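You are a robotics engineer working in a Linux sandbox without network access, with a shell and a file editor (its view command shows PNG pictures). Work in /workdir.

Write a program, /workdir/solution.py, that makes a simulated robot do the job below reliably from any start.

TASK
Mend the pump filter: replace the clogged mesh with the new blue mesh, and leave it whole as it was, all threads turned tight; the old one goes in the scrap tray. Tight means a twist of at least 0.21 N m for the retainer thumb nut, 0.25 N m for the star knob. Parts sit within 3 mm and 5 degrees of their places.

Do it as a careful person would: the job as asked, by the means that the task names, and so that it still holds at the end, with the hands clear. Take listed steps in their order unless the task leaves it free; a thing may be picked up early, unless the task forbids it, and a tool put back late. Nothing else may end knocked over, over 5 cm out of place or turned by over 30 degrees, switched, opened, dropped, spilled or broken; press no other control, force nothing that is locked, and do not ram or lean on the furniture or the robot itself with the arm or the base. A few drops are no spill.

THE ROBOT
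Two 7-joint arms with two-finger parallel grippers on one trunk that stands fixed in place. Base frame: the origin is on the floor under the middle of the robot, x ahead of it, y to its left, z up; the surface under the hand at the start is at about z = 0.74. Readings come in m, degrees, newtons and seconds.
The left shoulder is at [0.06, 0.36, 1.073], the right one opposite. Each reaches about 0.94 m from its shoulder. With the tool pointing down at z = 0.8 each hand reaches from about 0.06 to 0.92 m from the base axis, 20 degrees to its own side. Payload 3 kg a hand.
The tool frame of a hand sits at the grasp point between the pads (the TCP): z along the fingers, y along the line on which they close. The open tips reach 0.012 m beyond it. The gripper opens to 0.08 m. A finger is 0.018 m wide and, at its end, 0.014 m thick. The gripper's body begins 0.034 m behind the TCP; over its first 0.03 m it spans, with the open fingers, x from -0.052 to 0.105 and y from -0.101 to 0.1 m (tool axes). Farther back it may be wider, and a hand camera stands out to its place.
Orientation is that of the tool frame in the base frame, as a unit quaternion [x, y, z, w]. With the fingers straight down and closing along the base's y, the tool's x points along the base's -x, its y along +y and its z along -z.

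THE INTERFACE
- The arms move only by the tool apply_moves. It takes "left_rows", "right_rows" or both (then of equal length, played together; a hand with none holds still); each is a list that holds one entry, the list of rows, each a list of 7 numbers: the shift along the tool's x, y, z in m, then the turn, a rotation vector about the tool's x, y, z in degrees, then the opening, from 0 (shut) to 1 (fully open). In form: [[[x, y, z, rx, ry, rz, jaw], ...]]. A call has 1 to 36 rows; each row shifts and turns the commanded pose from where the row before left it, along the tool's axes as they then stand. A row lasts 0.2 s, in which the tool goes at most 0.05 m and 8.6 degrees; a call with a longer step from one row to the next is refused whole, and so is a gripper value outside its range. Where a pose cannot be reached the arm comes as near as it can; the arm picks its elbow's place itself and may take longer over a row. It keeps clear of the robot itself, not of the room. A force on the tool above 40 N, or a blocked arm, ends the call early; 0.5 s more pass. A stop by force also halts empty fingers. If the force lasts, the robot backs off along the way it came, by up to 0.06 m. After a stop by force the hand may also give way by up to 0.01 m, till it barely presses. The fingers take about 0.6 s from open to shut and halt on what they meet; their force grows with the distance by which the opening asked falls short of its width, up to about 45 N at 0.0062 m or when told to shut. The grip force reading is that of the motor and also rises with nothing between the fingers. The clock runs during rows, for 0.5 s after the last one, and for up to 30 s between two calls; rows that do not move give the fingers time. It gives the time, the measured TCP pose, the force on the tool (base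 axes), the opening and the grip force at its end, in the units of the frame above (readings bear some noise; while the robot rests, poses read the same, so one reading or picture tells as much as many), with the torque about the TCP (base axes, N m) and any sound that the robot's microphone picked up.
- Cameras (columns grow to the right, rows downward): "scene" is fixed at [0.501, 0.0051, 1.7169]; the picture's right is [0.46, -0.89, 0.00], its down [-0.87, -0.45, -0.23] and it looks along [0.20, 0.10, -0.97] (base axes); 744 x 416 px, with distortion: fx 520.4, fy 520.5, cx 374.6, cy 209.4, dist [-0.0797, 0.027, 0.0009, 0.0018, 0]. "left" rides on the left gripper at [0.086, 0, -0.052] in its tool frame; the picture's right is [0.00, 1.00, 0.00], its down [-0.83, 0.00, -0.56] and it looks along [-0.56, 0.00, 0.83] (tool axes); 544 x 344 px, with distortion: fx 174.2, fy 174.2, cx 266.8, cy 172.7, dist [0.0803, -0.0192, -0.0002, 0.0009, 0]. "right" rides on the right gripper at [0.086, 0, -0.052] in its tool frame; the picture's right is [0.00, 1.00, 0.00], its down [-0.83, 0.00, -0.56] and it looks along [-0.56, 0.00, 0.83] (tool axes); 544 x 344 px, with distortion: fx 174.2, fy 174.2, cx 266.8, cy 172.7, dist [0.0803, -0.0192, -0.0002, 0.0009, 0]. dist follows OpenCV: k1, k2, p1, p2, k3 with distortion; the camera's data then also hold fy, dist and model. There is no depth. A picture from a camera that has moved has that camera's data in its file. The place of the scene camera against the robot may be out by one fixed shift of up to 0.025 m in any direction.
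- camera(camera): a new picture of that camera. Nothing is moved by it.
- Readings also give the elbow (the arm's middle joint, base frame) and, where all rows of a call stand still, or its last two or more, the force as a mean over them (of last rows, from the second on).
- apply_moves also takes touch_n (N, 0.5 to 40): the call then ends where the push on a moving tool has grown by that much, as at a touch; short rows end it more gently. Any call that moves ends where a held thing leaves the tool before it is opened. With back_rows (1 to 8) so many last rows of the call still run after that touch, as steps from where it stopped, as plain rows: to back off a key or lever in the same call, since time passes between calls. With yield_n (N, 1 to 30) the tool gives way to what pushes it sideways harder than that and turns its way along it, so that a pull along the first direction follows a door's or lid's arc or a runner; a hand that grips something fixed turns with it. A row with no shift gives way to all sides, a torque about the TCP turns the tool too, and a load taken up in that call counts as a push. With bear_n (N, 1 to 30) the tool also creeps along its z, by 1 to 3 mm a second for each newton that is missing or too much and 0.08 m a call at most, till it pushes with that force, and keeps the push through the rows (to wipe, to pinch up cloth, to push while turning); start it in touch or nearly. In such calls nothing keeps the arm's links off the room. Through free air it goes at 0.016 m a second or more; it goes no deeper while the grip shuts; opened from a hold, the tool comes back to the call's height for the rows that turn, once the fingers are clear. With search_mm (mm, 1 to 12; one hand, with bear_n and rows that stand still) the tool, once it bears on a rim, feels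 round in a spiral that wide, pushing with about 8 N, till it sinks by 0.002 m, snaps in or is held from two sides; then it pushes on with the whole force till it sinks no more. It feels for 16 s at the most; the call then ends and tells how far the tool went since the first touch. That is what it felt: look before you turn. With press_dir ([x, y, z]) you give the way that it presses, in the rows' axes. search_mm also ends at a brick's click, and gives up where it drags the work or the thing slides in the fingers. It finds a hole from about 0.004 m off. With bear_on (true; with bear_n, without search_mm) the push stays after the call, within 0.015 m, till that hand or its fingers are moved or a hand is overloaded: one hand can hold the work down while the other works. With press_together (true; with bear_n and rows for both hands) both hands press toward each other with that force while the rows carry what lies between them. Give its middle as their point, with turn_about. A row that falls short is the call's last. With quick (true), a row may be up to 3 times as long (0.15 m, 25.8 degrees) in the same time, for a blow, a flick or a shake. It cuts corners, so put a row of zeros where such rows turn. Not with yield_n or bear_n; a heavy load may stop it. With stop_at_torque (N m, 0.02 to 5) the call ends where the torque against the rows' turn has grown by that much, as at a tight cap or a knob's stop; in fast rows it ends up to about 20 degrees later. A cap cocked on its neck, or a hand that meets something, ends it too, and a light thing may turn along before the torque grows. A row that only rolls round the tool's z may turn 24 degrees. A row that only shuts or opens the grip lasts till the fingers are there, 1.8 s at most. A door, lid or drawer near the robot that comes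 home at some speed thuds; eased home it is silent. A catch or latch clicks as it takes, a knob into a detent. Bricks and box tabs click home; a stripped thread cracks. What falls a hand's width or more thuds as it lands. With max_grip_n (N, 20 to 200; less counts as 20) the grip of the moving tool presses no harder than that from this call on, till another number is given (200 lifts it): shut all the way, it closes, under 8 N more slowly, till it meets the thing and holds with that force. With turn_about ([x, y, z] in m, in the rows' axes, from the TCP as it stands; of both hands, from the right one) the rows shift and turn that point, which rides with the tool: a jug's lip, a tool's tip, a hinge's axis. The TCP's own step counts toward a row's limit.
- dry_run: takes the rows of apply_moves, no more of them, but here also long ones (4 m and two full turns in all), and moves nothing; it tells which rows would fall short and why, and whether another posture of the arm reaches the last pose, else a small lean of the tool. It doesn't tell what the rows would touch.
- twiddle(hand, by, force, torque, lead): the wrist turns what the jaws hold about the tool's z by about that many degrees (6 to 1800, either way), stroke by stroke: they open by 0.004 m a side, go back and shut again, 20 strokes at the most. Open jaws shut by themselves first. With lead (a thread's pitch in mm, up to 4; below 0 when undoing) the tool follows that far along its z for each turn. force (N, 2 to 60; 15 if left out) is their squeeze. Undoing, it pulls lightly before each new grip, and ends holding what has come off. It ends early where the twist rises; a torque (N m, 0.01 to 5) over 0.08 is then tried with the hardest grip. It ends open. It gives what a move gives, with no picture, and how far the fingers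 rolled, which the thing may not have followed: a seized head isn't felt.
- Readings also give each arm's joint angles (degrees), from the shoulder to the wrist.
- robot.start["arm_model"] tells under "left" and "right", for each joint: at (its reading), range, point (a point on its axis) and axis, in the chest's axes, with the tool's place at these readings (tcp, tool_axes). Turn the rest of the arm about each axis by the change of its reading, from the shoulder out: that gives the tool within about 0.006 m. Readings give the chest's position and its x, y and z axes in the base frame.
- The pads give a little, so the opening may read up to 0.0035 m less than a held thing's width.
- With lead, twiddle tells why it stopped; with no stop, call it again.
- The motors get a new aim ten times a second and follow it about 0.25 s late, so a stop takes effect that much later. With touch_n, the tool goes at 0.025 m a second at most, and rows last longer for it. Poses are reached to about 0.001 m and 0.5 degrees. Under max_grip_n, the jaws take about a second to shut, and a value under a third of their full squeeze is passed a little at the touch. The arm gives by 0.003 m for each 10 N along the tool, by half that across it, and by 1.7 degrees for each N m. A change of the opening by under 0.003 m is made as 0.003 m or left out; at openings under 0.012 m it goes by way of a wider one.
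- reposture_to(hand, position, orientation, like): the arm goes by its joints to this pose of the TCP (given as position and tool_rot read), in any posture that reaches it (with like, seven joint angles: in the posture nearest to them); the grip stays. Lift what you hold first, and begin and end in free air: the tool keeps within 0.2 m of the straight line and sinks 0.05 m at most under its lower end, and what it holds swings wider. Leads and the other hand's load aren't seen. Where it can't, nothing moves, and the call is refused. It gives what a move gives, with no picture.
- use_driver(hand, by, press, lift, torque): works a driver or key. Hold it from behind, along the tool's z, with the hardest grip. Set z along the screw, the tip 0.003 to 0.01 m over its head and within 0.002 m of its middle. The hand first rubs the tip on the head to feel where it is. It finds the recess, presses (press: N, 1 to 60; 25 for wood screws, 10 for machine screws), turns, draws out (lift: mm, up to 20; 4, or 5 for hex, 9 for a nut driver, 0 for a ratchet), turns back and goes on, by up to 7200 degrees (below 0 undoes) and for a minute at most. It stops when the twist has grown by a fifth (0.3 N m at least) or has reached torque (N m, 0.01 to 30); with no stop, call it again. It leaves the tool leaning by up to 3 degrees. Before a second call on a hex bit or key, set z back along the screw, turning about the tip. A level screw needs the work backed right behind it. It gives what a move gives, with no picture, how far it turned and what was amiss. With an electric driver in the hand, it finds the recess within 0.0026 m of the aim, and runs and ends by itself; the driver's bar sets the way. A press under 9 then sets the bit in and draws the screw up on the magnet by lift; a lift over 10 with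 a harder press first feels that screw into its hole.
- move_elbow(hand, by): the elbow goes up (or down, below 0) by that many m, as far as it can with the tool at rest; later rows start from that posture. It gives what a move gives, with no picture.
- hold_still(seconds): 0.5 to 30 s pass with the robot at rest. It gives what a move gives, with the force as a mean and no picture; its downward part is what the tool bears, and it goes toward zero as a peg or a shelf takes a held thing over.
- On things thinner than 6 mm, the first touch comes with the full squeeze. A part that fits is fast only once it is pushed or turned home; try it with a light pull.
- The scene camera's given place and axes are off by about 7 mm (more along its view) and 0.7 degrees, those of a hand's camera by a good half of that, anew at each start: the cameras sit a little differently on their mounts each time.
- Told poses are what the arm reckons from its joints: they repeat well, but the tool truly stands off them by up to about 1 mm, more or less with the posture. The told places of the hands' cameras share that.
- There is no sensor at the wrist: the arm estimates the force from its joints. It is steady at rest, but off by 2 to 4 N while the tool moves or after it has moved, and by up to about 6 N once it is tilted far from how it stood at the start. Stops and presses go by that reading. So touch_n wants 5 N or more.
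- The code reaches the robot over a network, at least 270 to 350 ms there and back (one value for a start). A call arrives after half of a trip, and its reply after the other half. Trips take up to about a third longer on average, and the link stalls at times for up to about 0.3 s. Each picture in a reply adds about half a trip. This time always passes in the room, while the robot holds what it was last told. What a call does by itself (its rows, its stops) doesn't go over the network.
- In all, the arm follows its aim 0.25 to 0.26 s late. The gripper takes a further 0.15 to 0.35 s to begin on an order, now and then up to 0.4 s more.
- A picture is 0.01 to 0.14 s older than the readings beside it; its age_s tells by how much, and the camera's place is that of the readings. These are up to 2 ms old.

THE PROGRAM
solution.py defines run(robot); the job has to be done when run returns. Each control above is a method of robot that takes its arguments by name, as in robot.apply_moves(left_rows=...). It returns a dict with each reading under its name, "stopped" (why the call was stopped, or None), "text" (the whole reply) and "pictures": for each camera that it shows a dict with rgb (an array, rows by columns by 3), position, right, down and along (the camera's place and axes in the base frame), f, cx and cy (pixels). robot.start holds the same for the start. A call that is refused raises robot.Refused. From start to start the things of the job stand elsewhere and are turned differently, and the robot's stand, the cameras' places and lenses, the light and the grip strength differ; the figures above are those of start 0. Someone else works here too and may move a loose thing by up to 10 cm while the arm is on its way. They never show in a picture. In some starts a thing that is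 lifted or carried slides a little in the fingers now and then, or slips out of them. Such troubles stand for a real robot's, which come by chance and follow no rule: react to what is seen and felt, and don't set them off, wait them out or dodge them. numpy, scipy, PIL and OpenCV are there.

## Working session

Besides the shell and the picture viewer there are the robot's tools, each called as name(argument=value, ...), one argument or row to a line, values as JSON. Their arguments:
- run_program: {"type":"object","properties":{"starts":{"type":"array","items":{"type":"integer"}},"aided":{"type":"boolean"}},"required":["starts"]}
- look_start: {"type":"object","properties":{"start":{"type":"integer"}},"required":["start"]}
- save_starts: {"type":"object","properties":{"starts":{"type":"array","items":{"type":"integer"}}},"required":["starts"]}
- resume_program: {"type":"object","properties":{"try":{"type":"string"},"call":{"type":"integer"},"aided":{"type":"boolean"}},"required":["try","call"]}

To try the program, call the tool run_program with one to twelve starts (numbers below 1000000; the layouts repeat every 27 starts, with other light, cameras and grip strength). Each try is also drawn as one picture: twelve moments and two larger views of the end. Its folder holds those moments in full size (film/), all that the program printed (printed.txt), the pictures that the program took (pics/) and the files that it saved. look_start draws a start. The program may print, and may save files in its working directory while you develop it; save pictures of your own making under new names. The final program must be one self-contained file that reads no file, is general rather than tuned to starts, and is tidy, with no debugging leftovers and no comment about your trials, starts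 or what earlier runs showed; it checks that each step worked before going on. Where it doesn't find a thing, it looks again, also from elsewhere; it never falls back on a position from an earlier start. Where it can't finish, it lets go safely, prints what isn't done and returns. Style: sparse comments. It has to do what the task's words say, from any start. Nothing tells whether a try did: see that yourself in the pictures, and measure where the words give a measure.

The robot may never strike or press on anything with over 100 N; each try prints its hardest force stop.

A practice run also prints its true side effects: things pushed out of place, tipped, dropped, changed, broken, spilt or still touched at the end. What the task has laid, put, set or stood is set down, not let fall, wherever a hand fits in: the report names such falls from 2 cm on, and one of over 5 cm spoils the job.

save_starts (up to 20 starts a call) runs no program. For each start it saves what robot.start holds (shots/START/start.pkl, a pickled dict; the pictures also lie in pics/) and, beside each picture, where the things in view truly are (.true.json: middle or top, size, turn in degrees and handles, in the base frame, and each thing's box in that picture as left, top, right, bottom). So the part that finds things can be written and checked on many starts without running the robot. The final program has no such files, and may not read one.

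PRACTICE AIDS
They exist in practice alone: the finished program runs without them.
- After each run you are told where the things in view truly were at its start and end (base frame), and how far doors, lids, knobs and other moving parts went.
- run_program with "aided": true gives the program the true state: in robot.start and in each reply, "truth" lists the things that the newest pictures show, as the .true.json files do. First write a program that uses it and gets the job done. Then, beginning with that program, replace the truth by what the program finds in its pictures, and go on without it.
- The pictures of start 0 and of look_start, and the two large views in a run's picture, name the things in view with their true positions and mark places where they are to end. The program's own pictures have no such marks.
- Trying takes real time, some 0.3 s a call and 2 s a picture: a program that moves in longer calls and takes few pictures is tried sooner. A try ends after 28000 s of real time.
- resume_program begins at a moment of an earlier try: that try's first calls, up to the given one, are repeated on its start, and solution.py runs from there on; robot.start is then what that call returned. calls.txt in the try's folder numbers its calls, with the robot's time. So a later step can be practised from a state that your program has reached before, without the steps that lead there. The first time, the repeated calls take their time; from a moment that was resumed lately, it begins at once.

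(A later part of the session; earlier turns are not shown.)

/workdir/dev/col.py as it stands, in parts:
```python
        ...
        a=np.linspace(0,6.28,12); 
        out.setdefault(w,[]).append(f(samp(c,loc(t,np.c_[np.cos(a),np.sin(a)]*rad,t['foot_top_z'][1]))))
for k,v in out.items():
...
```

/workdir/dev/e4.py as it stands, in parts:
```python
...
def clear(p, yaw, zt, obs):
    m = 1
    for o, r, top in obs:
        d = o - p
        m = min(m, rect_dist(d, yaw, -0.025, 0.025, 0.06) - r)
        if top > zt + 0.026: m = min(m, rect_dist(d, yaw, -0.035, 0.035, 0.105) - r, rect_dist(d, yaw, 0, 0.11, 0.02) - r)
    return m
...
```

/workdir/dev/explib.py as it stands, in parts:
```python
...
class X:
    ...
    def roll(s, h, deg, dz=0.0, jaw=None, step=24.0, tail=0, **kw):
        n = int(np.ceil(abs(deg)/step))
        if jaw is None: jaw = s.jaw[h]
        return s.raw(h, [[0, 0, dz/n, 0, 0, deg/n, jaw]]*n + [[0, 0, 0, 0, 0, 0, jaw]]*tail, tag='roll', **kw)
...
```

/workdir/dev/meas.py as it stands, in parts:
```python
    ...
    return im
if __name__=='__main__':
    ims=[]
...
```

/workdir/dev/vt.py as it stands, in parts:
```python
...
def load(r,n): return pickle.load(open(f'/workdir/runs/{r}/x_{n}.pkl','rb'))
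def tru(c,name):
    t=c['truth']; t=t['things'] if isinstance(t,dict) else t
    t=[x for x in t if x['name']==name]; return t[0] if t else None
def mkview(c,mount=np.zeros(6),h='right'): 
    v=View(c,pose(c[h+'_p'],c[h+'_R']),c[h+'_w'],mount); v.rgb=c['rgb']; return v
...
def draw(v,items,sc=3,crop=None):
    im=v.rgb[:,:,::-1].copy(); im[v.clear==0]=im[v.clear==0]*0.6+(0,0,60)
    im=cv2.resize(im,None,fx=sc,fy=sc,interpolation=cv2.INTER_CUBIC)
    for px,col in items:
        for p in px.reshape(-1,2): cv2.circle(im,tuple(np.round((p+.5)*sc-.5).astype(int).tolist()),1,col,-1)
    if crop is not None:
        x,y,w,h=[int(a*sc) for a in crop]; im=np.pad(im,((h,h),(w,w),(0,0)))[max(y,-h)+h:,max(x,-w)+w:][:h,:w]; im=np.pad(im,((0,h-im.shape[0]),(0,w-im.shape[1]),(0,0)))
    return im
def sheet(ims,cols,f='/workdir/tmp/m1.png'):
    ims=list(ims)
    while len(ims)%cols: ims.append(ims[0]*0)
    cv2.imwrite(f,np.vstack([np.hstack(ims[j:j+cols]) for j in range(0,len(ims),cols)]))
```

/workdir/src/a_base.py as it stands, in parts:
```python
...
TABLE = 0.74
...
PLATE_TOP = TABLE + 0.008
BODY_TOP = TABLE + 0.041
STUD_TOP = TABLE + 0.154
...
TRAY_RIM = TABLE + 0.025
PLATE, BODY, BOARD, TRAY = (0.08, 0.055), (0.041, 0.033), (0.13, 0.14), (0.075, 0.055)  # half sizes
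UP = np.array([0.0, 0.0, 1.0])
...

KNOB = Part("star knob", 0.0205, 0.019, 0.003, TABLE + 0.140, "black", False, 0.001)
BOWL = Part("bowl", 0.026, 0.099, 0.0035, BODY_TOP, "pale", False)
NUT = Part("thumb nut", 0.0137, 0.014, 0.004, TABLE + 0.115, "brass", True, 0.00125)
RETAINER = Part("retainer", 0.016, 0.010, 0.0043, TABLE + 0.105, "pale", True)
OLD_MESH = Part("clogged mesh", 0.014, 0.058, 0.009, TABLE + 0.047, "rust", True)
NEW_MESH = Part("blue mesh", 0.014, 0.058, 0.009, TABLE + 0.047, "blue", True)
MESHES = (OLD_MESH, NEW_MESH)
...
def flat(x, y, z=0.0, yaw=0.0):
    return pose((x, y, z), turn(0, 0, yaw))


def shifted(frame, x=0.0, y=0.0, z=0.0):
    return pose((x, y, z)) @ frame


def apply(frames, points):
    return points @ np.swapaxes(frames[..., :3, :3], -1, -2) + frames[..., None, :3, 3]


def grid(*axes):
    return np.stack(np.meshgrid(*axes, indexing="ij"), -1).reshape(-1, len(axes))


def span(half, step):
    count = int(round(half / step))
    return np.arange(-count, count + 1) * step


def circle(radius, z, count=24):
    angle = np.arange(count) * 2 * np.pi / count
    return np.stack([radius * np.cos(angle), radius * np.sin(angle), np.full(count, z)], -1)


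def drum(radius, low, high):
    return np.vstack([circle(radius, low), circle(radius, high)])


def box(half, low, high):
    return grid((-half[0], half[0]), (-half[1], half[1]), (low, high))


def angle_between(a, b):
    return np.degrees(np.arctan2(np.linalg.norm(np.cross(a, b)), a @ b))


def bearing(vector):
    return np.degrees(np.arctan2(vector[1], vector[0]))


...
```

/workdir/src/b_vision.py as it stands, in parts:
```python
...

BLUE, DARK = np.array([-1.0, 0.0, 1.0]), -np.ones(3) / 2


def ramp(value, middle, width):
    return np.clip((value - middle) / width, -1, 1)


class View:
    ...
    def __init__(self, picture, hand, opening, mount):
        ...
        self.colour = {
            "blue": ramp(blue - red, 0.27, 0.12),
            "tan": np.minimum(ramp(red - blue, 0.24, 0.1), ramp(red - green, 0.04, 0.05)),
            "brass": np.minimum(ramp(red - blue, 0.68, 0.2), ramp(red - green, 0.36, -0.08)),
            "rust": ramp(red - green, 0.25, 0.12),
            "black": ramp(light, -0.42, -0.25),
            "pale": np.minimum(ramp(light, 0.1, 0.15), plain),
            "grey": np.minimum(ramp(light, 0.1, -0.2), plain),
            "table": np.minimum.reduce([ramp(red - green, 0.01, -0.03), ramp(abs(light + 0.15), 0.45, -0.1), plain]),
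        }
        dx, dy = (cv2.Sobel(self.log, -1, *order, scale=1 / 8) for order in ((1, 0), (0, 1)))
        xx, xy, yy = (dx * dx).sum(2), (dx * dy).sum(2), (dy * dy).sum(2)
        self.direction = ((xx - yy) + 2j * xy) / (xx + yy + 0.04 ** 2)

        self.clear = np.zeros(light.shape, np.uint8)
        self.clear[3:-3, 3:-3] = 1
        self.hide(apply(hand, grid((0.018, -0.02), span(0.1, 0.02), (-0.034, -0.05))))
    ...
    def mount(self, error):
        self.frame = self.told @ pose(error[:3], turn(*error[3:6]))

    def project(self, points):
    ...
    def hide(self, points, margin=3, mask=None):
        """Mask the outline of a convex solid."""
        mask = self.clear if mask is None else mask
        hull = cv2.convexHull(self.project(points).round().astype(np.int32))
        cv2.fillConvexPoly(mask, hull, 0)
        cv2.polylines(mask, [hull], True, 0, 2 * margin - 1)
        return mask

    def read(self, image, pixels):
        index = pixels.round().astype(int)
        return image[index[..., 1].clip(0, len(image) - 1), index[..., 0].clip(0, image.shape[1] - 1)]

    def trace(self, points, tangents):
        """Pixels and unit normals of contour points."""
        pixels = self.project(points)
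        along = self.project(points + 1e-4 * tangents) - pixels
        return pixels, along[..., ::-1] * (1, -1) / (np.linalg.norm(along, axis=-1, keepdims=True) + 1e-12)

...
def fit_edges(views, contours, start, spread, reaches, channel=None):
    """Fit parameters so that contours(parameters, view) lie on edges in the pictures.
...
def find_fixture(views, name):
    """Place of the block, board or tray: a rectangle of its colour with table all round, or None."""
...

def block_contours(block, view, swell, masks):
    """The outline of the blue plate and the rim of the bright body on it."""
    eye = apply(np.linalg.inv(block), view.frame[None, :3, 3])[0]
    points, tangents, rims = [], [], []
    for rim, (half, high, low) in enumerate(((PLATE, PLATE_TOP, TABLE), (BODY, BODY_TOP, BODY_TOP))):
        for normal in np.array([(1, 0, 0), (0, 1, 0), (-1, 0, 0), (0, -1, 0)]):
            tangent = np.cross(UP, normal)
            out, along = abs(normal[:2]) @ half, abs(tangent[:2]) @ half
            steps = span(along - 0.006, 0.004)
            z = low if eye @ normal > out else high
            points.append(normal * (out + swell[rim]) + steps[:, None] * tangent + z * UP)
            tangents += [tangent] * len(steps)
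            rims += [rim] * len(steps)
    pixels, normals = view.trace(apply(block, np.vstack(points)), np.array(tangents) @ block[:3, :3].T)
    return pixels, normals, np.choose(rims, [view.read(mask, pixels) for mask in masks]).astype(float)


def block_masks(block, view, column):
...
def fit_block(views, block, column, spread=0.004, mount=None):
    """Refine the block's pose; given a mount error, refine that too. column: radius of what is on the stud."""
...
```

View /workdir/tmp/m1.png

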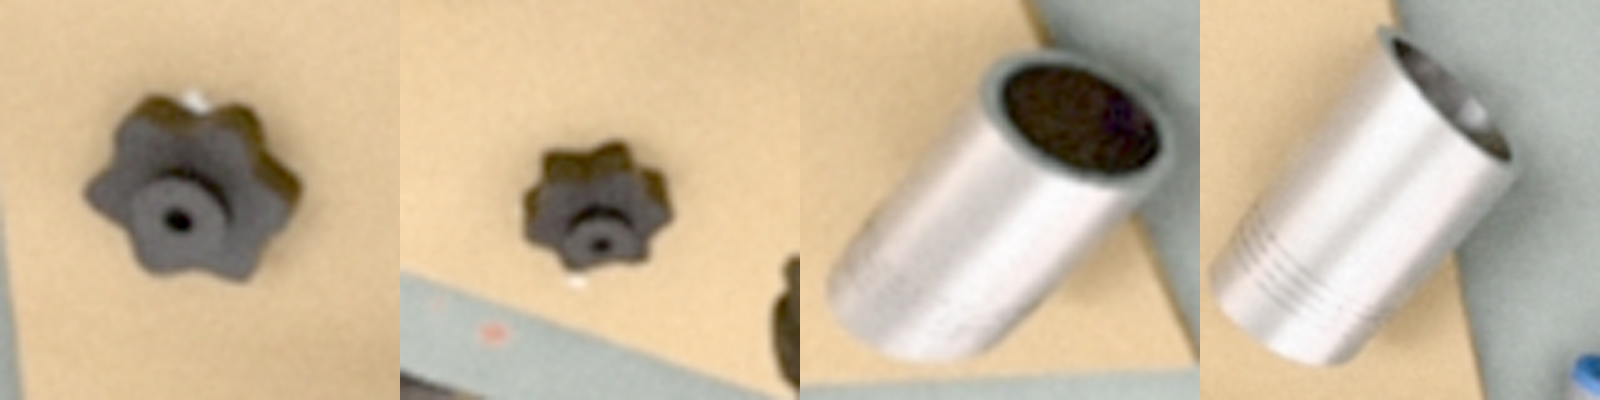

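```bash
cd /workdir; cat > src/c_parts.py <<'E'


# ---------------------------------------------------------------- the loose parts

LOBE_DEPTH, LOBE_HEIGHT, HUB_RADIUS, MOUTH_RADIUS, RING_WIDTH = 0.005, 0.012, 0.009, 0.022, 0.006


def rings(part):
    """Circular edges as (radius, z, end that it lies on, whether the side shows it too)."""
    r, top = part.radius, part.length / 2
    found = [(r, top, 1, True), (part.bore, top, 1, False),
             (r, top - LOBE_HEIGHT if part is KNOB else -top, -1, True),
             (MOUTH_RADIUS if part is BOWL else part.bore, -top, -1, False)]
    if part is KNOB:
        found.append((HUB_RADIUS, -top, -1, False))
    if part is NEW_MESH:
        found += [(r, end * (top - RING_WIDTH), 0, True) for end in (-1, 1)]
    return found


def eye_in(frames, view):
    return np.einsum("mi,mij->mj", view.frame[:3, 3] - frames[:, :3, 3], frames[:, :3, :3])


def on_side(eye, radius, heights, angles):
    """Points on a cylinder, at angles from the line that faces the eye."""
    angles = np.arctan2(eye[:, 1], eye[:, 0])[:, None] + angles + np.zeros_like(heights)
    return np.stack([radius * np.cos(angles), radius * np.sin(angles), heights + 0 * angles], -1)


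def part_contours(part, frames, view):
    """Pixels, normals and weights of a part's edges for a stack of poses."""
    eye = eye_in(frames, view)
    points, tangents, weights = [], [], []
    for radius, z, end, sided in rings(part):
        ring = circle(radius, z, 36 if radius > 0.01 else 18)
        if part is KNOB and sided:
            ring[:, :2] *= 1 - LOBE_DEPTH / radius * np.sin(np.arange(36) * np.pi / 6)[:, None] ** 2
        tangent = (np.roll(ring, -1, 0) - np.roll(ring, 1, 0)) / radius
        sight = eye[:, None] - ring
        sight /= np.linalg.norm(sight, axis=-1, keepdims=True)
        by_side = ((sight * np.cross(tangent, UP)).sum(-1) > 0) & ((sight[..., :2] * ring[:, :2]).sum(-1) > 0)
        points.append(ring + 0 * sight)
        tangents.append(tangent + 0 * sight)
        weights.append((end * sight[..., 2] > 0.12) | (sided & by_side))
    if part is not KNOB:
        away = np.hypot(eye[:, 0], eye[:, 1])[:, None]
        heights = span(part.length / 2 - 0.003, 0.003)
        for side in (-1, 1):
            points.append(on_side(eye, part.radius, heights, side * np.arccos(np.minimum(part.radius / away, 1))))
            tangents.append(UP + 0 * points[-1])
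            weights.append(away + 0 * heights > 1.5 * part.radius)
    points, tangents, weights = (np.concatenate(column, 1) for column in (points, tangents, weights))
    pixels, normals = view.trace(apply(frames, points), tangents @ np.swapaxes(frames[:, :3, :3], 1, 2))
    return pixels, normals, (weights * view.read(view.clear, pixels)).astype(float)


def colour_score(part, frames, views):
    """How well the colours on and around a part agree with each pose, from -1 to 1."""
    top, scores = part.length / 2, []
    wide = part.radius - (LOBE_DEPTH if part is KNOB else 0)
    for view in views:
        eye = eye_in(frames, view)
        end = np.sign(eye[:, 2:])
        away = np.hypot(eye[:, 0], eye[:, 1])[:, None]
        end_on = (abs(eye[:, 2:]) - top) / np.linalg.norm(eye, axis=1, keepdims=True) > 0.3
        side_on = away > 0.4 * abs(eye[:, 2:])
        mouth = (end < 0) & (part is BOWL)
        around = np.arange(8) * np.pi / 4
        face = on_side(eye, (wide + part.bore) / 2, end * top, around)
        patches = [(face, part.colour, 1.0 * end_on * ~mouth), (face, "black", 1.0 * end_on * mouth)]
        if part is not KNOB:
            patches.append((on_side(eye, 0.3 * part.bore, end * top, around[::2]), "black", 0.6 * end_on))
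        angles, heights = grid((-0.7, 0, 0.7), (-1, 1)).T
        if part is NEW_MESH:
            patches.append((on_side(eye, wide, heights * (top - RING_WIDTH / 2), angles), "blue", 1.3 * side_on))
        body = {NEW_MESH: "grey", BOWL: "metal"}.get(part, part.colour)
        patches.append((on_side(eye, wide, heights * top * 0.45, angles), body, min(top * 40, 1.2) * side_on))
        halo = on_side(eye, part.radius + 0.005, np.cos(around) * -end * top, around)
        patches.append((halo, part.colour, -0.8 + 0 * away))
        total, weight = 0.0, 0.0
        for points, colour, weights in patches:
            pixels = view.project(apply(frames, points))
            weights = weights * view.read(view.clear, pixels)
            total += (weights * view.read(view.colour[colour], pixels)).sum(1)
            weight += abs(weights).sum(1)
        scores.append((total, weight))
    total, weight = np.sum(scores, 0)
    return total / np.maximum(weight, 12)


def edge_score(part, frames, views):
    total, weight = 0.0, 0.0
    for view in views:
        pixels, normals, weights = part_contours(part, frames, view)
        wanted = (normals[..., 0] - 1j * normals[..., 1]) ** 2
        total += (weights * (view.read(view.direction, pixels) * wanted).real).sum(1)
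        weight += weights.sum(1)
    return total / np.maximum(weight, 40)


def nudged(frame, steps):
    """The pose shifted and turned about its own origin, along the base's axes, for each of steps."""
    steps = np.atleast_2d(steps)
    frames = np.tile(frame, (len(steps), 1, 1))
    frames[:, :3, :3] = Rotation.from_rotvec(steps[:, 3:], degrees=True).as_matrix() @ frame[:3, :3]
    frames[:, :3, 3] += steps[:, :3]
    return frames


def fit_part(part, frame, views, search, spread, axes=np.eye(3)):
    """Best pose near frame and its score. search and spread hold shifts and turns along axes."""
    basis = np.kron(np.eye(2), axes.T)
    sizes = [0.0015] * 3 + [0.0015 * 57 / max(part.radius, part.length / 2)] * 3
    steps = grid(*[span(half, size) for half, size in zip(search, sizes)])
    options = nudged(frame, steps @ basis)
    if part is KNOB:
        options = np.vstack([options @ flat(0, 0, 0, spin) for spin in range(0, 60, 10)])
    colours = colour_score(part, options, views)
    kept = np.argsort(-colours)[:max(400, len(options) // 8)]
    frame = options[kept][np.argmax(edge_score(part, options[kept], views) + 0.5 * colours[kept])]

    def placed(values):
        return nudged(frame, values[:6] @ basis) @ flat(0, 0, 0, values[6])

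    def contours(values, view):
        return [column[0] for column in part_contours(part, placed(values), view)]

    values, share = fit_edges(views, contours, np.zeros(7), np.r_[spread, 10 * (part is KNOB)], (2.5, 2, 1.5, 1.5))
    frame = placed(values)
    return frame[0], (share + colour_score(part, frame, views)[0]) / 2
E
python3 - <<'E'
s=open('src/b_vision.py').read()
s=s.replace('''            "table": np''','''            "metal": np.minimum(ramp(red - green, -0.04, 0.04), ramp(abs(blue - red), 0.35, -0.1)),
            "table": np''')
open('src/b_vision.py','w').write(s)
E
cat > dev/t4.py <<'E'
import vt
from vt import *
from scipy.optimize import least_squares
# joint fit of model dims
runs=('006_start0','006_start17','006_start26','006_start4')
groups=(['cal0','cal1','cal2','cal3','cal4'],['old_on','old_lean1','old_lean2'],['bare0','bare1','bare2'])
MO=pickle.load(open('../tmp/mounts.pkl','rb'))
views=[];x0=[.008,.041,.08,.055,.041,.033,0.,.159,0.];sp=[.002,.002,.001,.001,.001,.001,.002,1e-6,.001];idx={}
for r in runs:
    mi=len(x0); x0+=list(MO[r])+[0,0,0]; sp+=[.004]*3+[.5]*3+[float(sys.argv[1]),float(sys.argv[1]),1e-6]
    for g in groups:
        cs=[load(r,n) for n in g]; vs=[mkview(c,MO[r]) for c in cs]; t=tru(cs[0],'pump filter block')
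        b,sh,_=fit_block(vs,flat(*t['centre'][:2],0,t['yaw']),.026 if g is groups[0] else .014)
        bi=len(x0); x0+=[b[0,3],b[1,3],bearing(b[:3,0])]; sp+=[.003,.003,2]
        for v,n in zip(vs,g): idx[v]=(mi,bi,block_masks(b,v,.026 if g is groups[0] else .014),n,t); v.f0=v.focal.copy(); v.l0=v.lens.copy(); views.append(v)
cache={}
def contours(x,v):
    mi,bi,masks,n,t=idx[v]
    key=(v,tuple(x[:9]),tuple(x[mi:mi+9]),tuple(x[bi:bi+3]))
    if key in cache: return cache[key]
    vt.PLATE_TOP=.74+x[0]; vt.BODY_TOP=.74+x[1]
    v.mount(x[mi:mi+6]); v.focal=v.f0*(1+x[mi+6]); v.lens=v.l0+[x[mi+7],0,0,0,0]
    vt.TABLE=.74+x[6]
    blk=flat(x[bi],x[bi+1],0,x[bi+2])
    out=vt.block_contours(blk,v,(x[2]-.08,x[4]-.041),masks)
    if n.startswith('cal'):
        ring=circle(.003+x[8],.74+x[7],24); px,nm=v.trace(apply(blk,ring),np.cross(UP,ring)@blk[:3,:3].T)
        out=[np.concatenate(p) for p in zip(out,(px,nm,np.ones(24)*2))]
    cache[key]=out
    return out
x,sh=fit_edges(views,contours,x0,sp,(6,5,4,3,2,1.5,1.5),None if len(sys.argv)>2 else BLUE+DARK*0.4)
print(sh,'dims',x[:9]*1000)
for v in views:
    mi,bi,masks,n,t=idx[v]
    if n=='cal0': print('mount',x[mi:mi+3]*1000,x[mi+3:mi+6],x[mi+6:mi+8]*100)
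    if n in ('cal0','old_on','bare0'): print('   ',n,(x[bi:bi+2]-t['centre'][:2])*1000)
ims=[]
for v in views[:11]+views[12:13]:
    px,nm,w=contours(x,v); c=px.mean(0); ims.append(draw(v,[(px[w>0],(0,255,255))],2.5,(c[0]-80,c[1]-80,160,180)))
sheet(ims,4)
E
cd dev; python3 t4.py 1e-6; python3 t4.py 0.01
```

```text
0.9132016632016632 dims [  8.8   39.13  80.3   55.    41.68  33.     4.65 159.    -0.47]
mount [ 1.29 -1.32 -5.57] [ 0.71 -0.    0.01] [0. 0.]
    cal0 [-1.51 -0.79]
    old_on [-0.92 -0.59]
    bare0 [-0.91 -0.4 ]
mount [-0.48 -1.88  0.46] [-0.15 -0.03 -0.2 ] [ 0. -0.]
    cal0 [-1.24  0.47]
    old_on [-1.1  0.8]
    bare0 [-1.11  0.76]
mount [-1.67  0.9   4.07] [-0.15  0.1   0.25] [0. 0.]
    cal0 [-1.8   0.28]
    old_on [-1.06  0.58]
    bare0 [-1.09  0.63]
mount [-1.4  -0.51 -4.52] [-0.06  0.08 -0.2 ] [-0. -0.]
    cal0 [-0.6  0.2]
    old_on [0.54 0.17]
    bare0 [-0.02  0.32]
0.9159591058741986 dims [  8.71  39.09  80.31  55.    41.66  33.     4.63 159.    -0.47]
mount [ 1.25 -1.29 -6.01] [ 0.72  0.01 -0.  ] [0.21 0.05]
    cal0 [-1.52 -0.81]
    old_on [-0.9  -0.58]
    bare0 [-0.9  -0.43]
mount [-0.43 -1.87 -0.18] [-0.15 -0.04 -0.21] [ 0.58 -0.94]
    cal0 [-1.22  0.5 ]
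    old_on [-1.02  0.81]
    bare0 [-1.06  0.78]
mount [-1.7   0.89  3.47] [-0.14  0.11  0.25] [0.29 0.  ]
    cal0 [-1.8   0.29]
    old_on [-1.04  0.58]
    bare0 [-1.14  0.62]
mount [-1.32 -0.45 -3.73] [-0.05  0.05 -0.19] [-0.28 -0.28]
    cal0 [-0.58  0.19]
    old_on [0.54 0.2 ]
    bare0 [0.06 0.27]
```

View /workdir/tmp/m1.png

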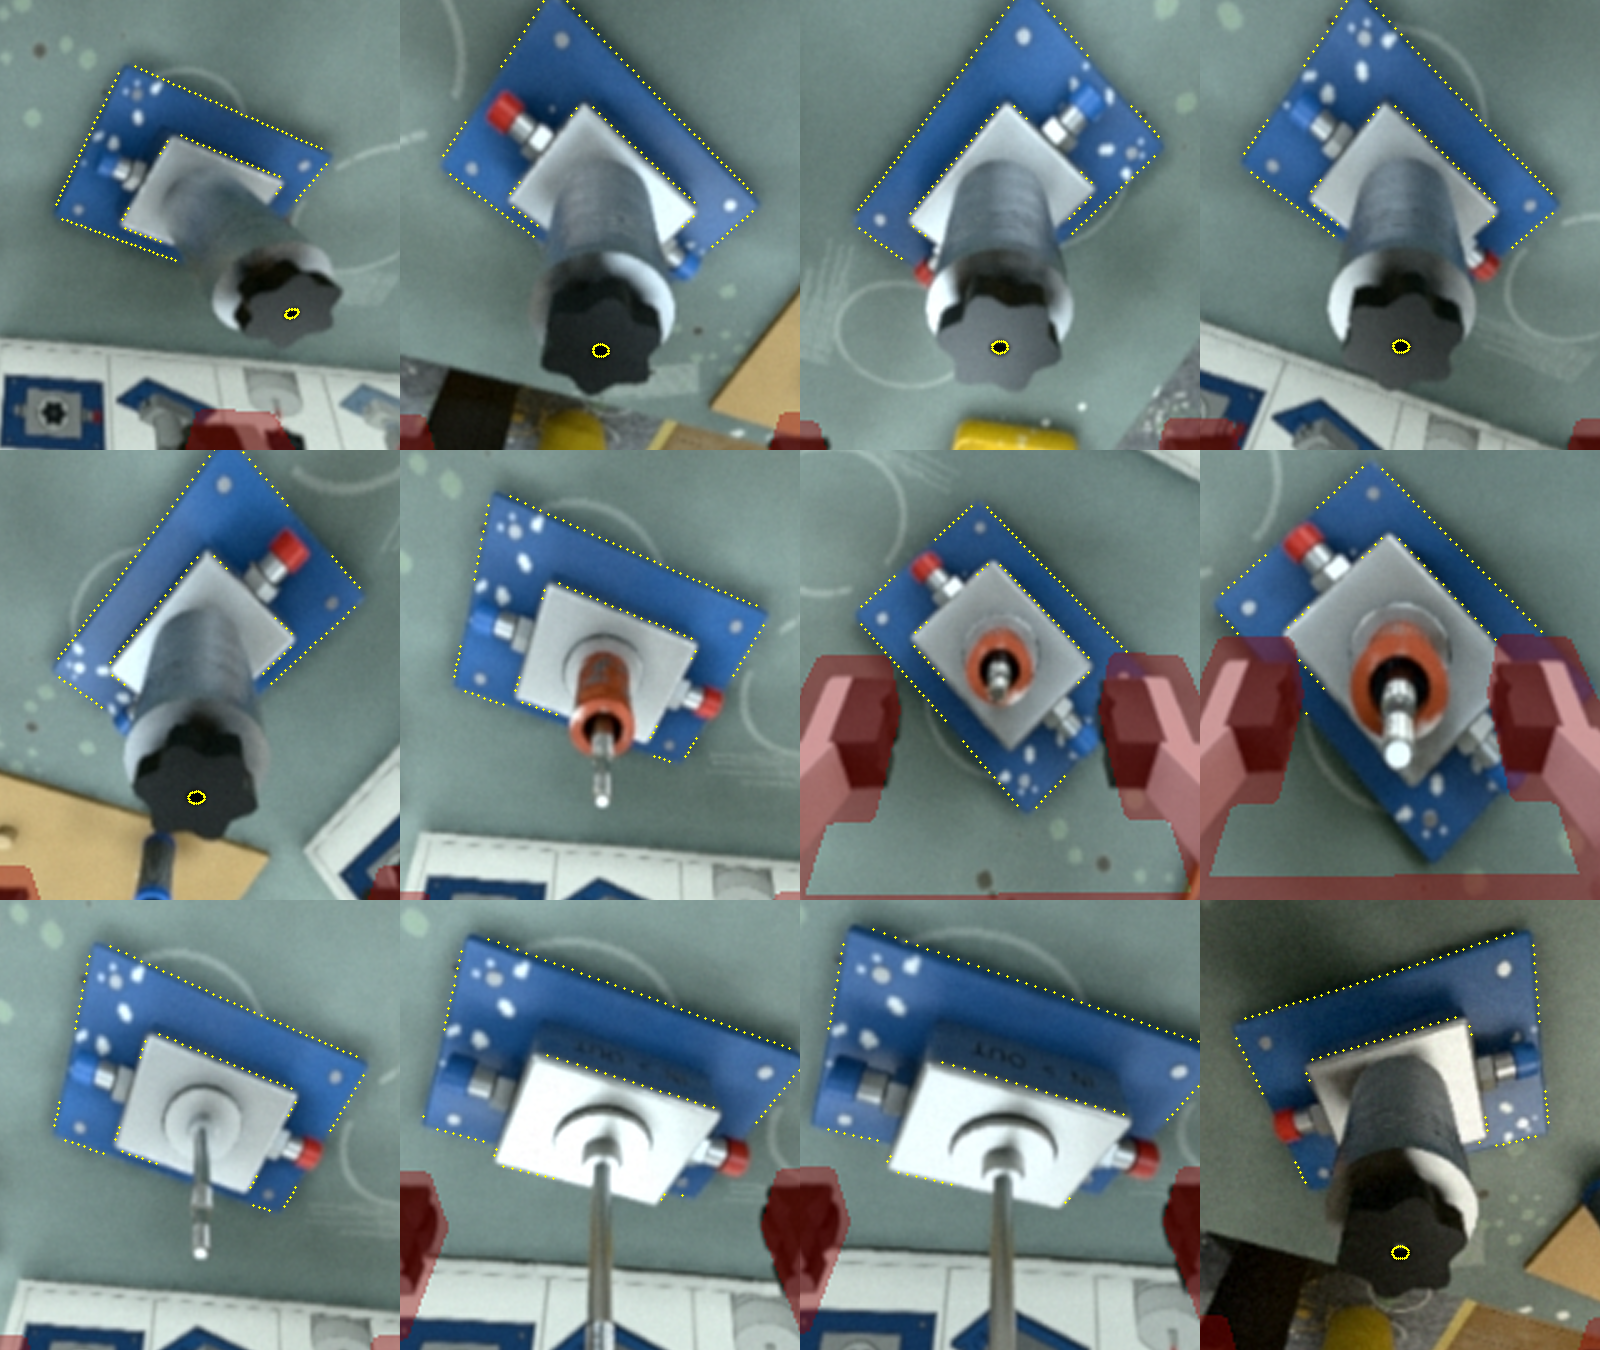

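```bash
cd /workdir; python3 - <<'E'
s=open('src/b_vision.py').read()
a=s.index('def block_contours'); 
s=s[:a]+'''def block_contours(block, view, swell, masks, mark):
    """The outline of the blue plate, the rim of the bright body and the mark: a circle on the stud."""
    eye = apply(np.linalg.inv(block), view.frame[None, :3, 3])[0]
    points, tangents, kinds = [], [], []
    for kind, (half, z) in enumerate(((PLATE, PLATE_TOP), (BODY, BODY_TOP - 0.002))):
        for normal in np.array([(1, 0, 0), (0, 1, 0), (-1, 0, 0), (0, -1, 0)]):
            tangent = np.cross(UP, normal)
            out, along = abs(normal[:2]) @ half, abs(tangent[:2]) @ half
            steps = span(along - 0.006, 0.004)
            drop = swell[2] if kind == 0 and eye @ normal > out else 0.0
            points.append(normal * (out + swell[kind]) + steps[:, None] * tangent + (z - drop) * UP)
            tangents += [tangent] * len(steps)
            kinds += [kind] * len(steps)
    if mark:
        points.append(circle(mark[0] + swell[3], mark[1], 48))
        tangents += list(np.cross(UP, circle(1, 0, 48)))
        kinds += [2] * 48
    pixels, normals = view.trace(apply(block, np.vstack(points)), np.array(tangents) @ block[:3, :3].T)
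    return pixels, normals, np.choose(kinds, [view.read(mask, pixels) for mask in masks]).astype(float)


def block_masks(block, view, column):
    body = view.hide(apply(block, drum(column, BODY_TOP, STUD_TOP + 0.005)), mask=view.clear.copy())
    plate = view.hide(apply(block, box(BODY, PLATE_TOP, BODY_TOP)), mask=body.copy())
    view.hide(apply(block, box((0.076, 0.011), PLATE_TOP + 0.008, BODY_TOP - 0.006)), mask=plate)
    for side in (-1, 1):
        view.hide(apply(block, box((0.008, 0.011), BODY_TOP - 0.02, BODY_TOP) + (side * 0.049, 0, 0)), mask=body)
    return plate, body, view.clear


def fit_block(views, block, column, spread=0.004, mount=None, mark=None):
    """Refine the block's pose and, if one is given, the camera's mount error.

    column is the radius of what stands on the stud. Returns the pose, its score and the mount error.
    """
    size = 7 if mount is None else 13
    values = np.r_[block[:2, 3], bearing(block[:3, 0]), 0, 0, 0.003, 0, np.zeros(6) if mount is None else mount][:size]
    spreads = np.r_[spread, spread, spread * 700, 0.0005, 0.0005, 0.003, 0.0005, [0.004] * 3, [0.5] * 3][:size]

    def contours(trial, view):
        if mount is not None:
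            view.mount(trial[7:])
        return block_contours(flat(*trial[:2], 0, trial[2]), view, trial[3:7], masks[view], mark)

    for reaches in ((7, 5, 4), (3, 2, 1.5)):
        masks = {view: block_masks(block, view, column) for view in views}
        values, share = fit_edges(views, contours, values, spreads, reaches, PLATE_CONTRAST)
        block = flat(*values[:2], 0, values[2])
        for view in views:
            contours(values, view)
    return block, share, values[7:]
'''
s=s.replace("BLUE, DARK = np.array([-1.0, 0.0, 1.0]), -np.ones(3) / 2\n","PLATE_CONTRAST = np.array([-1.2, -0.2, 0.8])  # weights of log red, green and blue\n")
open('src/b_vision.py','w').write(s)
s=open('src/a_base.py').read()
s=s.replace("(0.08, 0.055), (0.041, 0.033)","(0.0803, 0.0553), (0.0417, 0.0337)")
s=s.replace('0.019, 0.003, TABLE','0.019, 0.0027, TABLE')
open('src/a_base.py','w').write(s)
E
cat > dev/t3.py <<'E'
from vt import *
MO={}
for r in ('006_start0','006_start17','006_start26','006_start4'):
    cs=[load(r,'cal%d'%i) for i in range(5)]; vs=[mkview(c) for c in cs]; t=tru(cs[1],'pump filter block')
    b=find_fixture(vs,'block'); t0=time.time()
    b,sh,m=fit_block(vs,b,.026,mount=np.zeros(6)); print('   first',m[:3]*1000,m[3:])
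    b,sh,m=fit_block(vs,b,.026,mount=m,mark=(KNOB.bore,KNOB.foot+KNOB.length)); MO[r]=m
    print(r,'blk',(b[:2,3]-t['centre'][:2])*1000,(bearing(b[:3,0])-t['yaw']+90)%180-90,'share %.2f'%sh,'mount',m[:3]*1000,m[3:],'%.1fs'%(time.time()-t0))
    s=''
    for n in 'cal0 cal1 cal2 cal3 cal4 knob_off bowl_on nut_on ret_on old_on old_lean1 bare0 bare1 blue_over ret_over nut_over'.split():
        c=load(r,n); v=mkview(c,m); b2,sh,_=fit_block([v],shifted(b,.002,-.002),.026); t=tru(c,'pump filter block')
        s+=' %s %s %.2f'%(n,(b2[:2,3]-b[:2,3])*1000,sh)
    print(s)
pickle.dump(MO,open('../tmp/mounts.pkl','wb'))
E
cat > dev/t5.py <<'E'
from vt import *
MO=pickle.load(open('../tmp/mounts.pkl','rb'))
NAMES={KNOB:'star knob',BOWL:'filter bowl',NUT:'retainer thumb nut',RETAINER:'mesh retainer',NEW_MESH:'blue mesh',OLD_MESH:'clogged mesh'}
def tp(c,part):
    t=c['truth']; t=t['things'] if isinstance(t,dict) else t
    t=[x for x in t if 'centre' in x and (x['name']==NAMES[part] or part is RETAINER and 'retainer' in x['name'] and 'nut' not in x['name'])]
    return t[0] if t else None
if __name__=='__main__':
  ims=[]
  for r in sys.argv[1:]:
    for part,ns in ((KNOB,'cal1 knob_parked2 knob_off'),(BOWL,'bowl_on bowl_parked2 bowl_off'),(NUT,'nut_on nut_again nut_off nut_over'),(RETAINER,'ret_on ret_again ret_off ret_over'),(OLD_MESH,'old_on old_lean5'),(NEW_MESH,'blue1 blue_held blue_over blue_in')):
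        for n in ns.split():
            c=load(r,n); t=tp(c,part)
            if t is None or t['tilt']>5: continue
            v=mkview(c,MO[r]); t0=time.time(); held=n.endswith(('off','over','held','lean5'))
            f=flat(*t['centre'][:2],np.mean(t['foot_top_z'])); f0=f.copy()
            if held: f,sc=fit_part(part,f,[v],(.006,0,.012,0,10,0),(.003,.0003,.003,.3,3,0),v.hand[:3,:3])
            else: f,sc=fit_part(part,shifted(f,.003,-.003),[v],(.008,.008,0,0,0,0),(.003,.003,0,0,0,0))
            print('%-12s'%n,(f[:3,3]-f0[:3,3])*1000,'tilt %.1f'%angle_between(f[:3,2],UP),'score %.2f col %.2f edge %.2f'%(sc,colour_score(part,f[None],[v])[0],edge_score(part,f[None],[v])[0]),'%.1fs'%(time.time()-t0), (np.linalg.inv(v.hand)@f)[:3,3]*1000 if held else '')
            px,nm,w=[a[0] for a in part_contours(part,f[None],v)]; cc=px.mean(0); ims.append(draw(v,[(px[w>0],(0,255,255))],2.4,(cc[0]-48,cc[1]-55,96,110)))
  sheet(ims,7)
E
cd dev; python3 t3.py; python3 t5.py 006_start0 006_start17
```

```text
fixture block [ 0.72 -0.06] 69 0.30
   first [ 0.82 -3.49 -5.13] [ 0.34  0.11 -0.11]
006_start0 blk [-1.51 -0.77] 0.29581047956816064 share 0.94 mount [ 1.31 -1.34 -5.86] [ 0.73 -0.01 -0.04] 1.0s
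 cal0 [ 0.07 -0.19] 0.96 cal1 [-0.21 -0.69] 0.91 cal2 [0.02 0.14] 0.98 cal3 [0.04 0.01] 0.97 cal4 [-0.03 -0.39] 0.91 knob_off [0.17 0.21] 0.98 bowl_on [ 0.26 -0.34] 0.98 nut_on [ 0.18 -0.24] 0.99 ret_on [ 0.15 -0.2 ] 0.99 old_on [ 0.39 -0.12] 0.99 old_lean1 [0.48 0.25] 0.97 bare0 [ 0.53 -0.13] 0.98 bare1 [0.62 0.61] 0.97 blue_over [ 0.11 -0.21] 0.98 ret_over [ 0.4  -0.29] 0.98 nut_over [ 0.39 -0.24] 0.98
fixture block [ 0.69 -0.08] -54 0.38
   first [-0.42 -1.04 -2.51] [-0.12 -0.11 -0.23]
006_start17 blk [-1.23  0.58] -0.42947718973761084 share 0.89 mount [-0.17 -2.19 -0.6 ] [-0.22 -0.16 -0.18] 1.1s
 cal0 [ 0.26 -0.19] 0.97 cal1 [0.52 0.16] 0.84 cal2 [-0.03  0.15] 0.95 cal3 [ 0.07 -0.17] 0.99 cal4 [ 0.53 -0.48] 0.81 knob_off [0.27 0.03] 0.91 bowl_on [0.04 0.  ] 0.95 nut_on [0.09 0.1 ] 0.98 ret_on [ 0.14 -0.26] 0.94 old_on [ 0.01 -0.3 ] 0.98 old_lean1 [-0.43  0.31] 0.90 bare0 [ 0.05 -0.19] 0.95 bare1 [0.89 0.04] 0.97 blue_over [-0.03 -0.41] 0.96 ret_over [-0.05  0.1 ] 0.93 nut_over [ 0.2  -0.05] 0.94
fixture block [ 0.7  -0.14] -45 0.43
   first [-1.28  0.57  3.87] [-0.24  0.01  0.19]
006_start26 blk [-1.73  0.48] -0.3431404184502753 share 0.89 mount [-1.59  0.88  3.85] [-0.19  0.09  0.18] 1.0s
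 cal0 [ 0.38 -0.02] 1.00 cal1 [-0.21 -1.19] 0.81 cal2 [ 0.37 -0.49] 0.98 cal3 [ 0.2  -0.03] 0.93 cal4 [-0.32 -0.75] 0.89 knob_off [ 0.02 -0.16] 0.91 bowl_on [ 0.19 -0.16] 0.96 nut_on [ 0.16 -0.07] 0.96 ret_on [-0.24 -0.14] 0.98 old_on [0.1  0.02] 0.94 old_lean1 [-1.08  0.  ] 0.96 bare0 [-0.34  0.16] 0.97 bare1 [ 1.93 -2.08] 0.98 blue_over [-0.26 -0.07] 0.97 ret_over [-0.03 -0.05] 0.93 nut_over [-0.37  0.02] 0.96
fixture block [ 0.74 -0.12] -63 0.48
   first [-1.69 -0.04 -4.68] [0.07 0.06 0.01]
006_start4 blk [-0.6   0.19] 0.2096353093414649 share 0.94 mount [-1.17 -0.28 -4.54] [ 0.03  0.01 -0.18] 1.2s
 cal0 [ 0.   -0.28] 0.98 cal1 [ 0.21 -0.73] 0.96 cal2 [-0.06 -0.17] 0.94 cal3 [0.35 0.07] 0.97 cal4 [-0.62 -0.16] 0.90 knob_off [0.26 0.04] 0.93 bowl_on [0.28 0.02] 0.95 nut_on [ 0.25 -0.07] 0.93 ret_on [0.24 0.01] 0.91 old_on [ 0.78 -0.04] 0.92 old_lean1 [ 1.13 -0.28] 0.99 bare0 [0.24 0.14] 0.95 bare1 [ 0.74 -0.01] 0.96 blue_over [0.27 0.1 ] 0.97 ret_over [0.48 0.19] 0.92 nut_over [0.08 0.17] 0.96
cal1         [-1.39 -0.49  0.  ] tilt 0.0 score 0.87 col 0.88 edge 0.76 0.1s 
knob_parked2 [-1.52 -1.03  0.  ] tilt 0.0 score 0.79 col 0.81 edge 0.88 0.1s 
knob_off     [ 1.31  0.04 -6.7 ] tilt 11.9 score 0.35 col 0.32 edge 0.34 0.1s [-0.23 -0.18 12.5 ]
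bowl_on      [-0.48 -0.95  0.  ] tilt 0.0 score 0.37 col -0.08 edge 0.73 0.0s 
bowl_parked2 [-0.88 -1.47  0.  ] tilt 0.0 score 0.70 col 0.56 edge 0.88 0.0s 
bowl_off     [-0.59 -0.52 -0.53] tilt 0.1 score 0.54 col 0.33 edge 0.70 0.1s [ 0.17 -0.7  40.83]
nut_on       [-1.34 -0.81  0.  ] tilt 0.0 score 0.70 col 0.66 edge 0.82 0.0s 
nut_again    [-1.27 -0.88  0.  ] tilt 0.0 score 0.46 col 0.35 edge 0.86 0.0s 
nut_off      [ 3.72 -0.1  -2.96] tilt 1.4 score 0.28 col 0.03 edge 0.77 0.1s [-4.01 -0.53  7.66]
nut_over     [ 3.75 -0.13 -2.86] tilt 1.8 score 0.22 col 0.04 edge 0.60 0.1s [-3.63  0.05  8.27]
ret_on       [-1.71 -0.97  0.  ] tilt 0.0 score 0.60 col 0.41 edge 0.68 0.0s 
ret_again    [-0.77 -0.16  0.  ] tilt 0.0 score 0.80 col 0.87 edge 0.92 0.0s 
ret_off      [ 1.73 -0.28 -1.78] tilt 0.9 score 0.66 col 0.73 edge 0.69 0.1s [-1.66 -0.09 12.88]
ret_over     [-2.38 -0.09  1.46] tilt 0.1 score 0.59 col 0.67 edge 0.68 0.1s [ 2.8  -0.79  8.93]
old_on       [-0.63 -1.19  0.  ] tilt 0.0 score 0.64 col 0.64 edge 0.71 0.0s 
old_lean5    [-1.27 -0.77 -7.21] tilt 0.8 score 0.82 col 0.97 edge 0.73 0.1s [-19.45   0.39  21.53]
blue1        [-1.14 -0.88  0.  ] tilt 0.0 score 0.71 col 0.74 edge 0.90 0.1s 
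blue_held    [ 0.55 -0.92 -0.28] tilt 0.3 score 0.76 col 0.96 edge 0.82 0.2s [-0.19 -0.79 35.18]
blue_over    [ 6.82 -0.57 -9.45] tilt 3.8 score 0.73 col 0.84 edge 0.71 0.1s [-6.39  0.1  44.72]
blue_in      [-0.87 -0.91  0.  ] tilt 0.0 score 0.68 col 0.73 edge 0.72 0.1s 
cal1         [-0.96  0.76  0.  ] tilt 0.0 score 0.77 col 0.73 edge 0.60 0.1s 
knob_parked2 [-1.84  0.32  0.  ] tilt 0.0 score 0.88 col 0.84 edge 0.90 0.1s 
knob_off     [ 3.19 -0.07 -6.63] tilt 10.2 score 0.50 col 0.49 edge 0.37 0.1s [-2.94 -0.2  12.22]
bowl_on      [-1.32  0.41  0.  ] tilt 0.0 score 0.44 col 0.00 edge 0.76 0.1s 
bowl_parked2 [-1.19  0.15  0.  ] tilt 0.0 score 0.56 col 0.31 edge 0.78 0.1s 
bowl_off     [-1.15  0.49  0.3 ] tilt 0.4 score 0.53 col 0.29 edge 0.80 0.1s [ 1.73  0.05 40.49]
nut_on       [-1.14  0.61  0.  ] tilt 0.0 score 0.77 col 0.78 edge 0.69 0.0s 
nut_again    [-0.81  0.59  0.  ] tilt 0.0 score 0.67 col 0.56 edge 0.89 0.0s 
nut_off      [ 6.07 -0.03 -3.49] tilt 2.4 score 0.61 col 0.51 edge 0.70 0.1s [-5.99  0.39  9.08]
nut_over     [-7.12 -0.09  3.22] tilt 1.3 score 0.49 col 0.41 edge 0.68 0.1s [ 6.12 -0.09  1.55]
ret_on       [-1.98  0.14  0.  ] tilt 0.0 score 0.68 col 0.50 edge 0.76 0.0s 
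ret_again    [-1.32  0.51  0.  ] tilt 0.0 score 0.89 col 0.86 edge 0.94 0.0s 
ret_off      [-0.65  0.04 -0.17] tilt 0.7 score 0.59 col 0.34 edge 0.85 0.1s [ 0.65  0.39 11.48]
ret_over     [-0.04  0.15 -0.55] tilt 1.0 score 0.51 col 0.23 edge 0.79 0.1s [ 0.58  0.19 10.25]
old_on       [-1.18  0.64  0.  ] tilt 0.0 score 0.71 col 0.74 edge 0.81 0.1s 
old_lean5    [-0.93 -0.13 -0.54] tilt 0.2 score 0.89 col 0.92 edge 0.78 0.1s [-13.65  -1.44  17.1 ]
blue1        [-1.54  0.57  0.  ] tilt 0.0 score 0.54 col 0.41 edge 0.84 0.1s 
blue_held    [-0.56  0.27  0.06] tilt 0.7 score 0.68 col 0.70 edge 0.64 0.2s [-0.93  0.73 34.35]
blue_over    [ 5.18 -0.23 -6.82] tilt 3.8 score 0.80 col 0.91 edge 0.77 0.2s [-5.29  1.44 40.92]
blue_in      [-1.06  0.35  0.  ] tilt 0.0 score 0.75 col 0.75 edge 0.70 0.1s 
```

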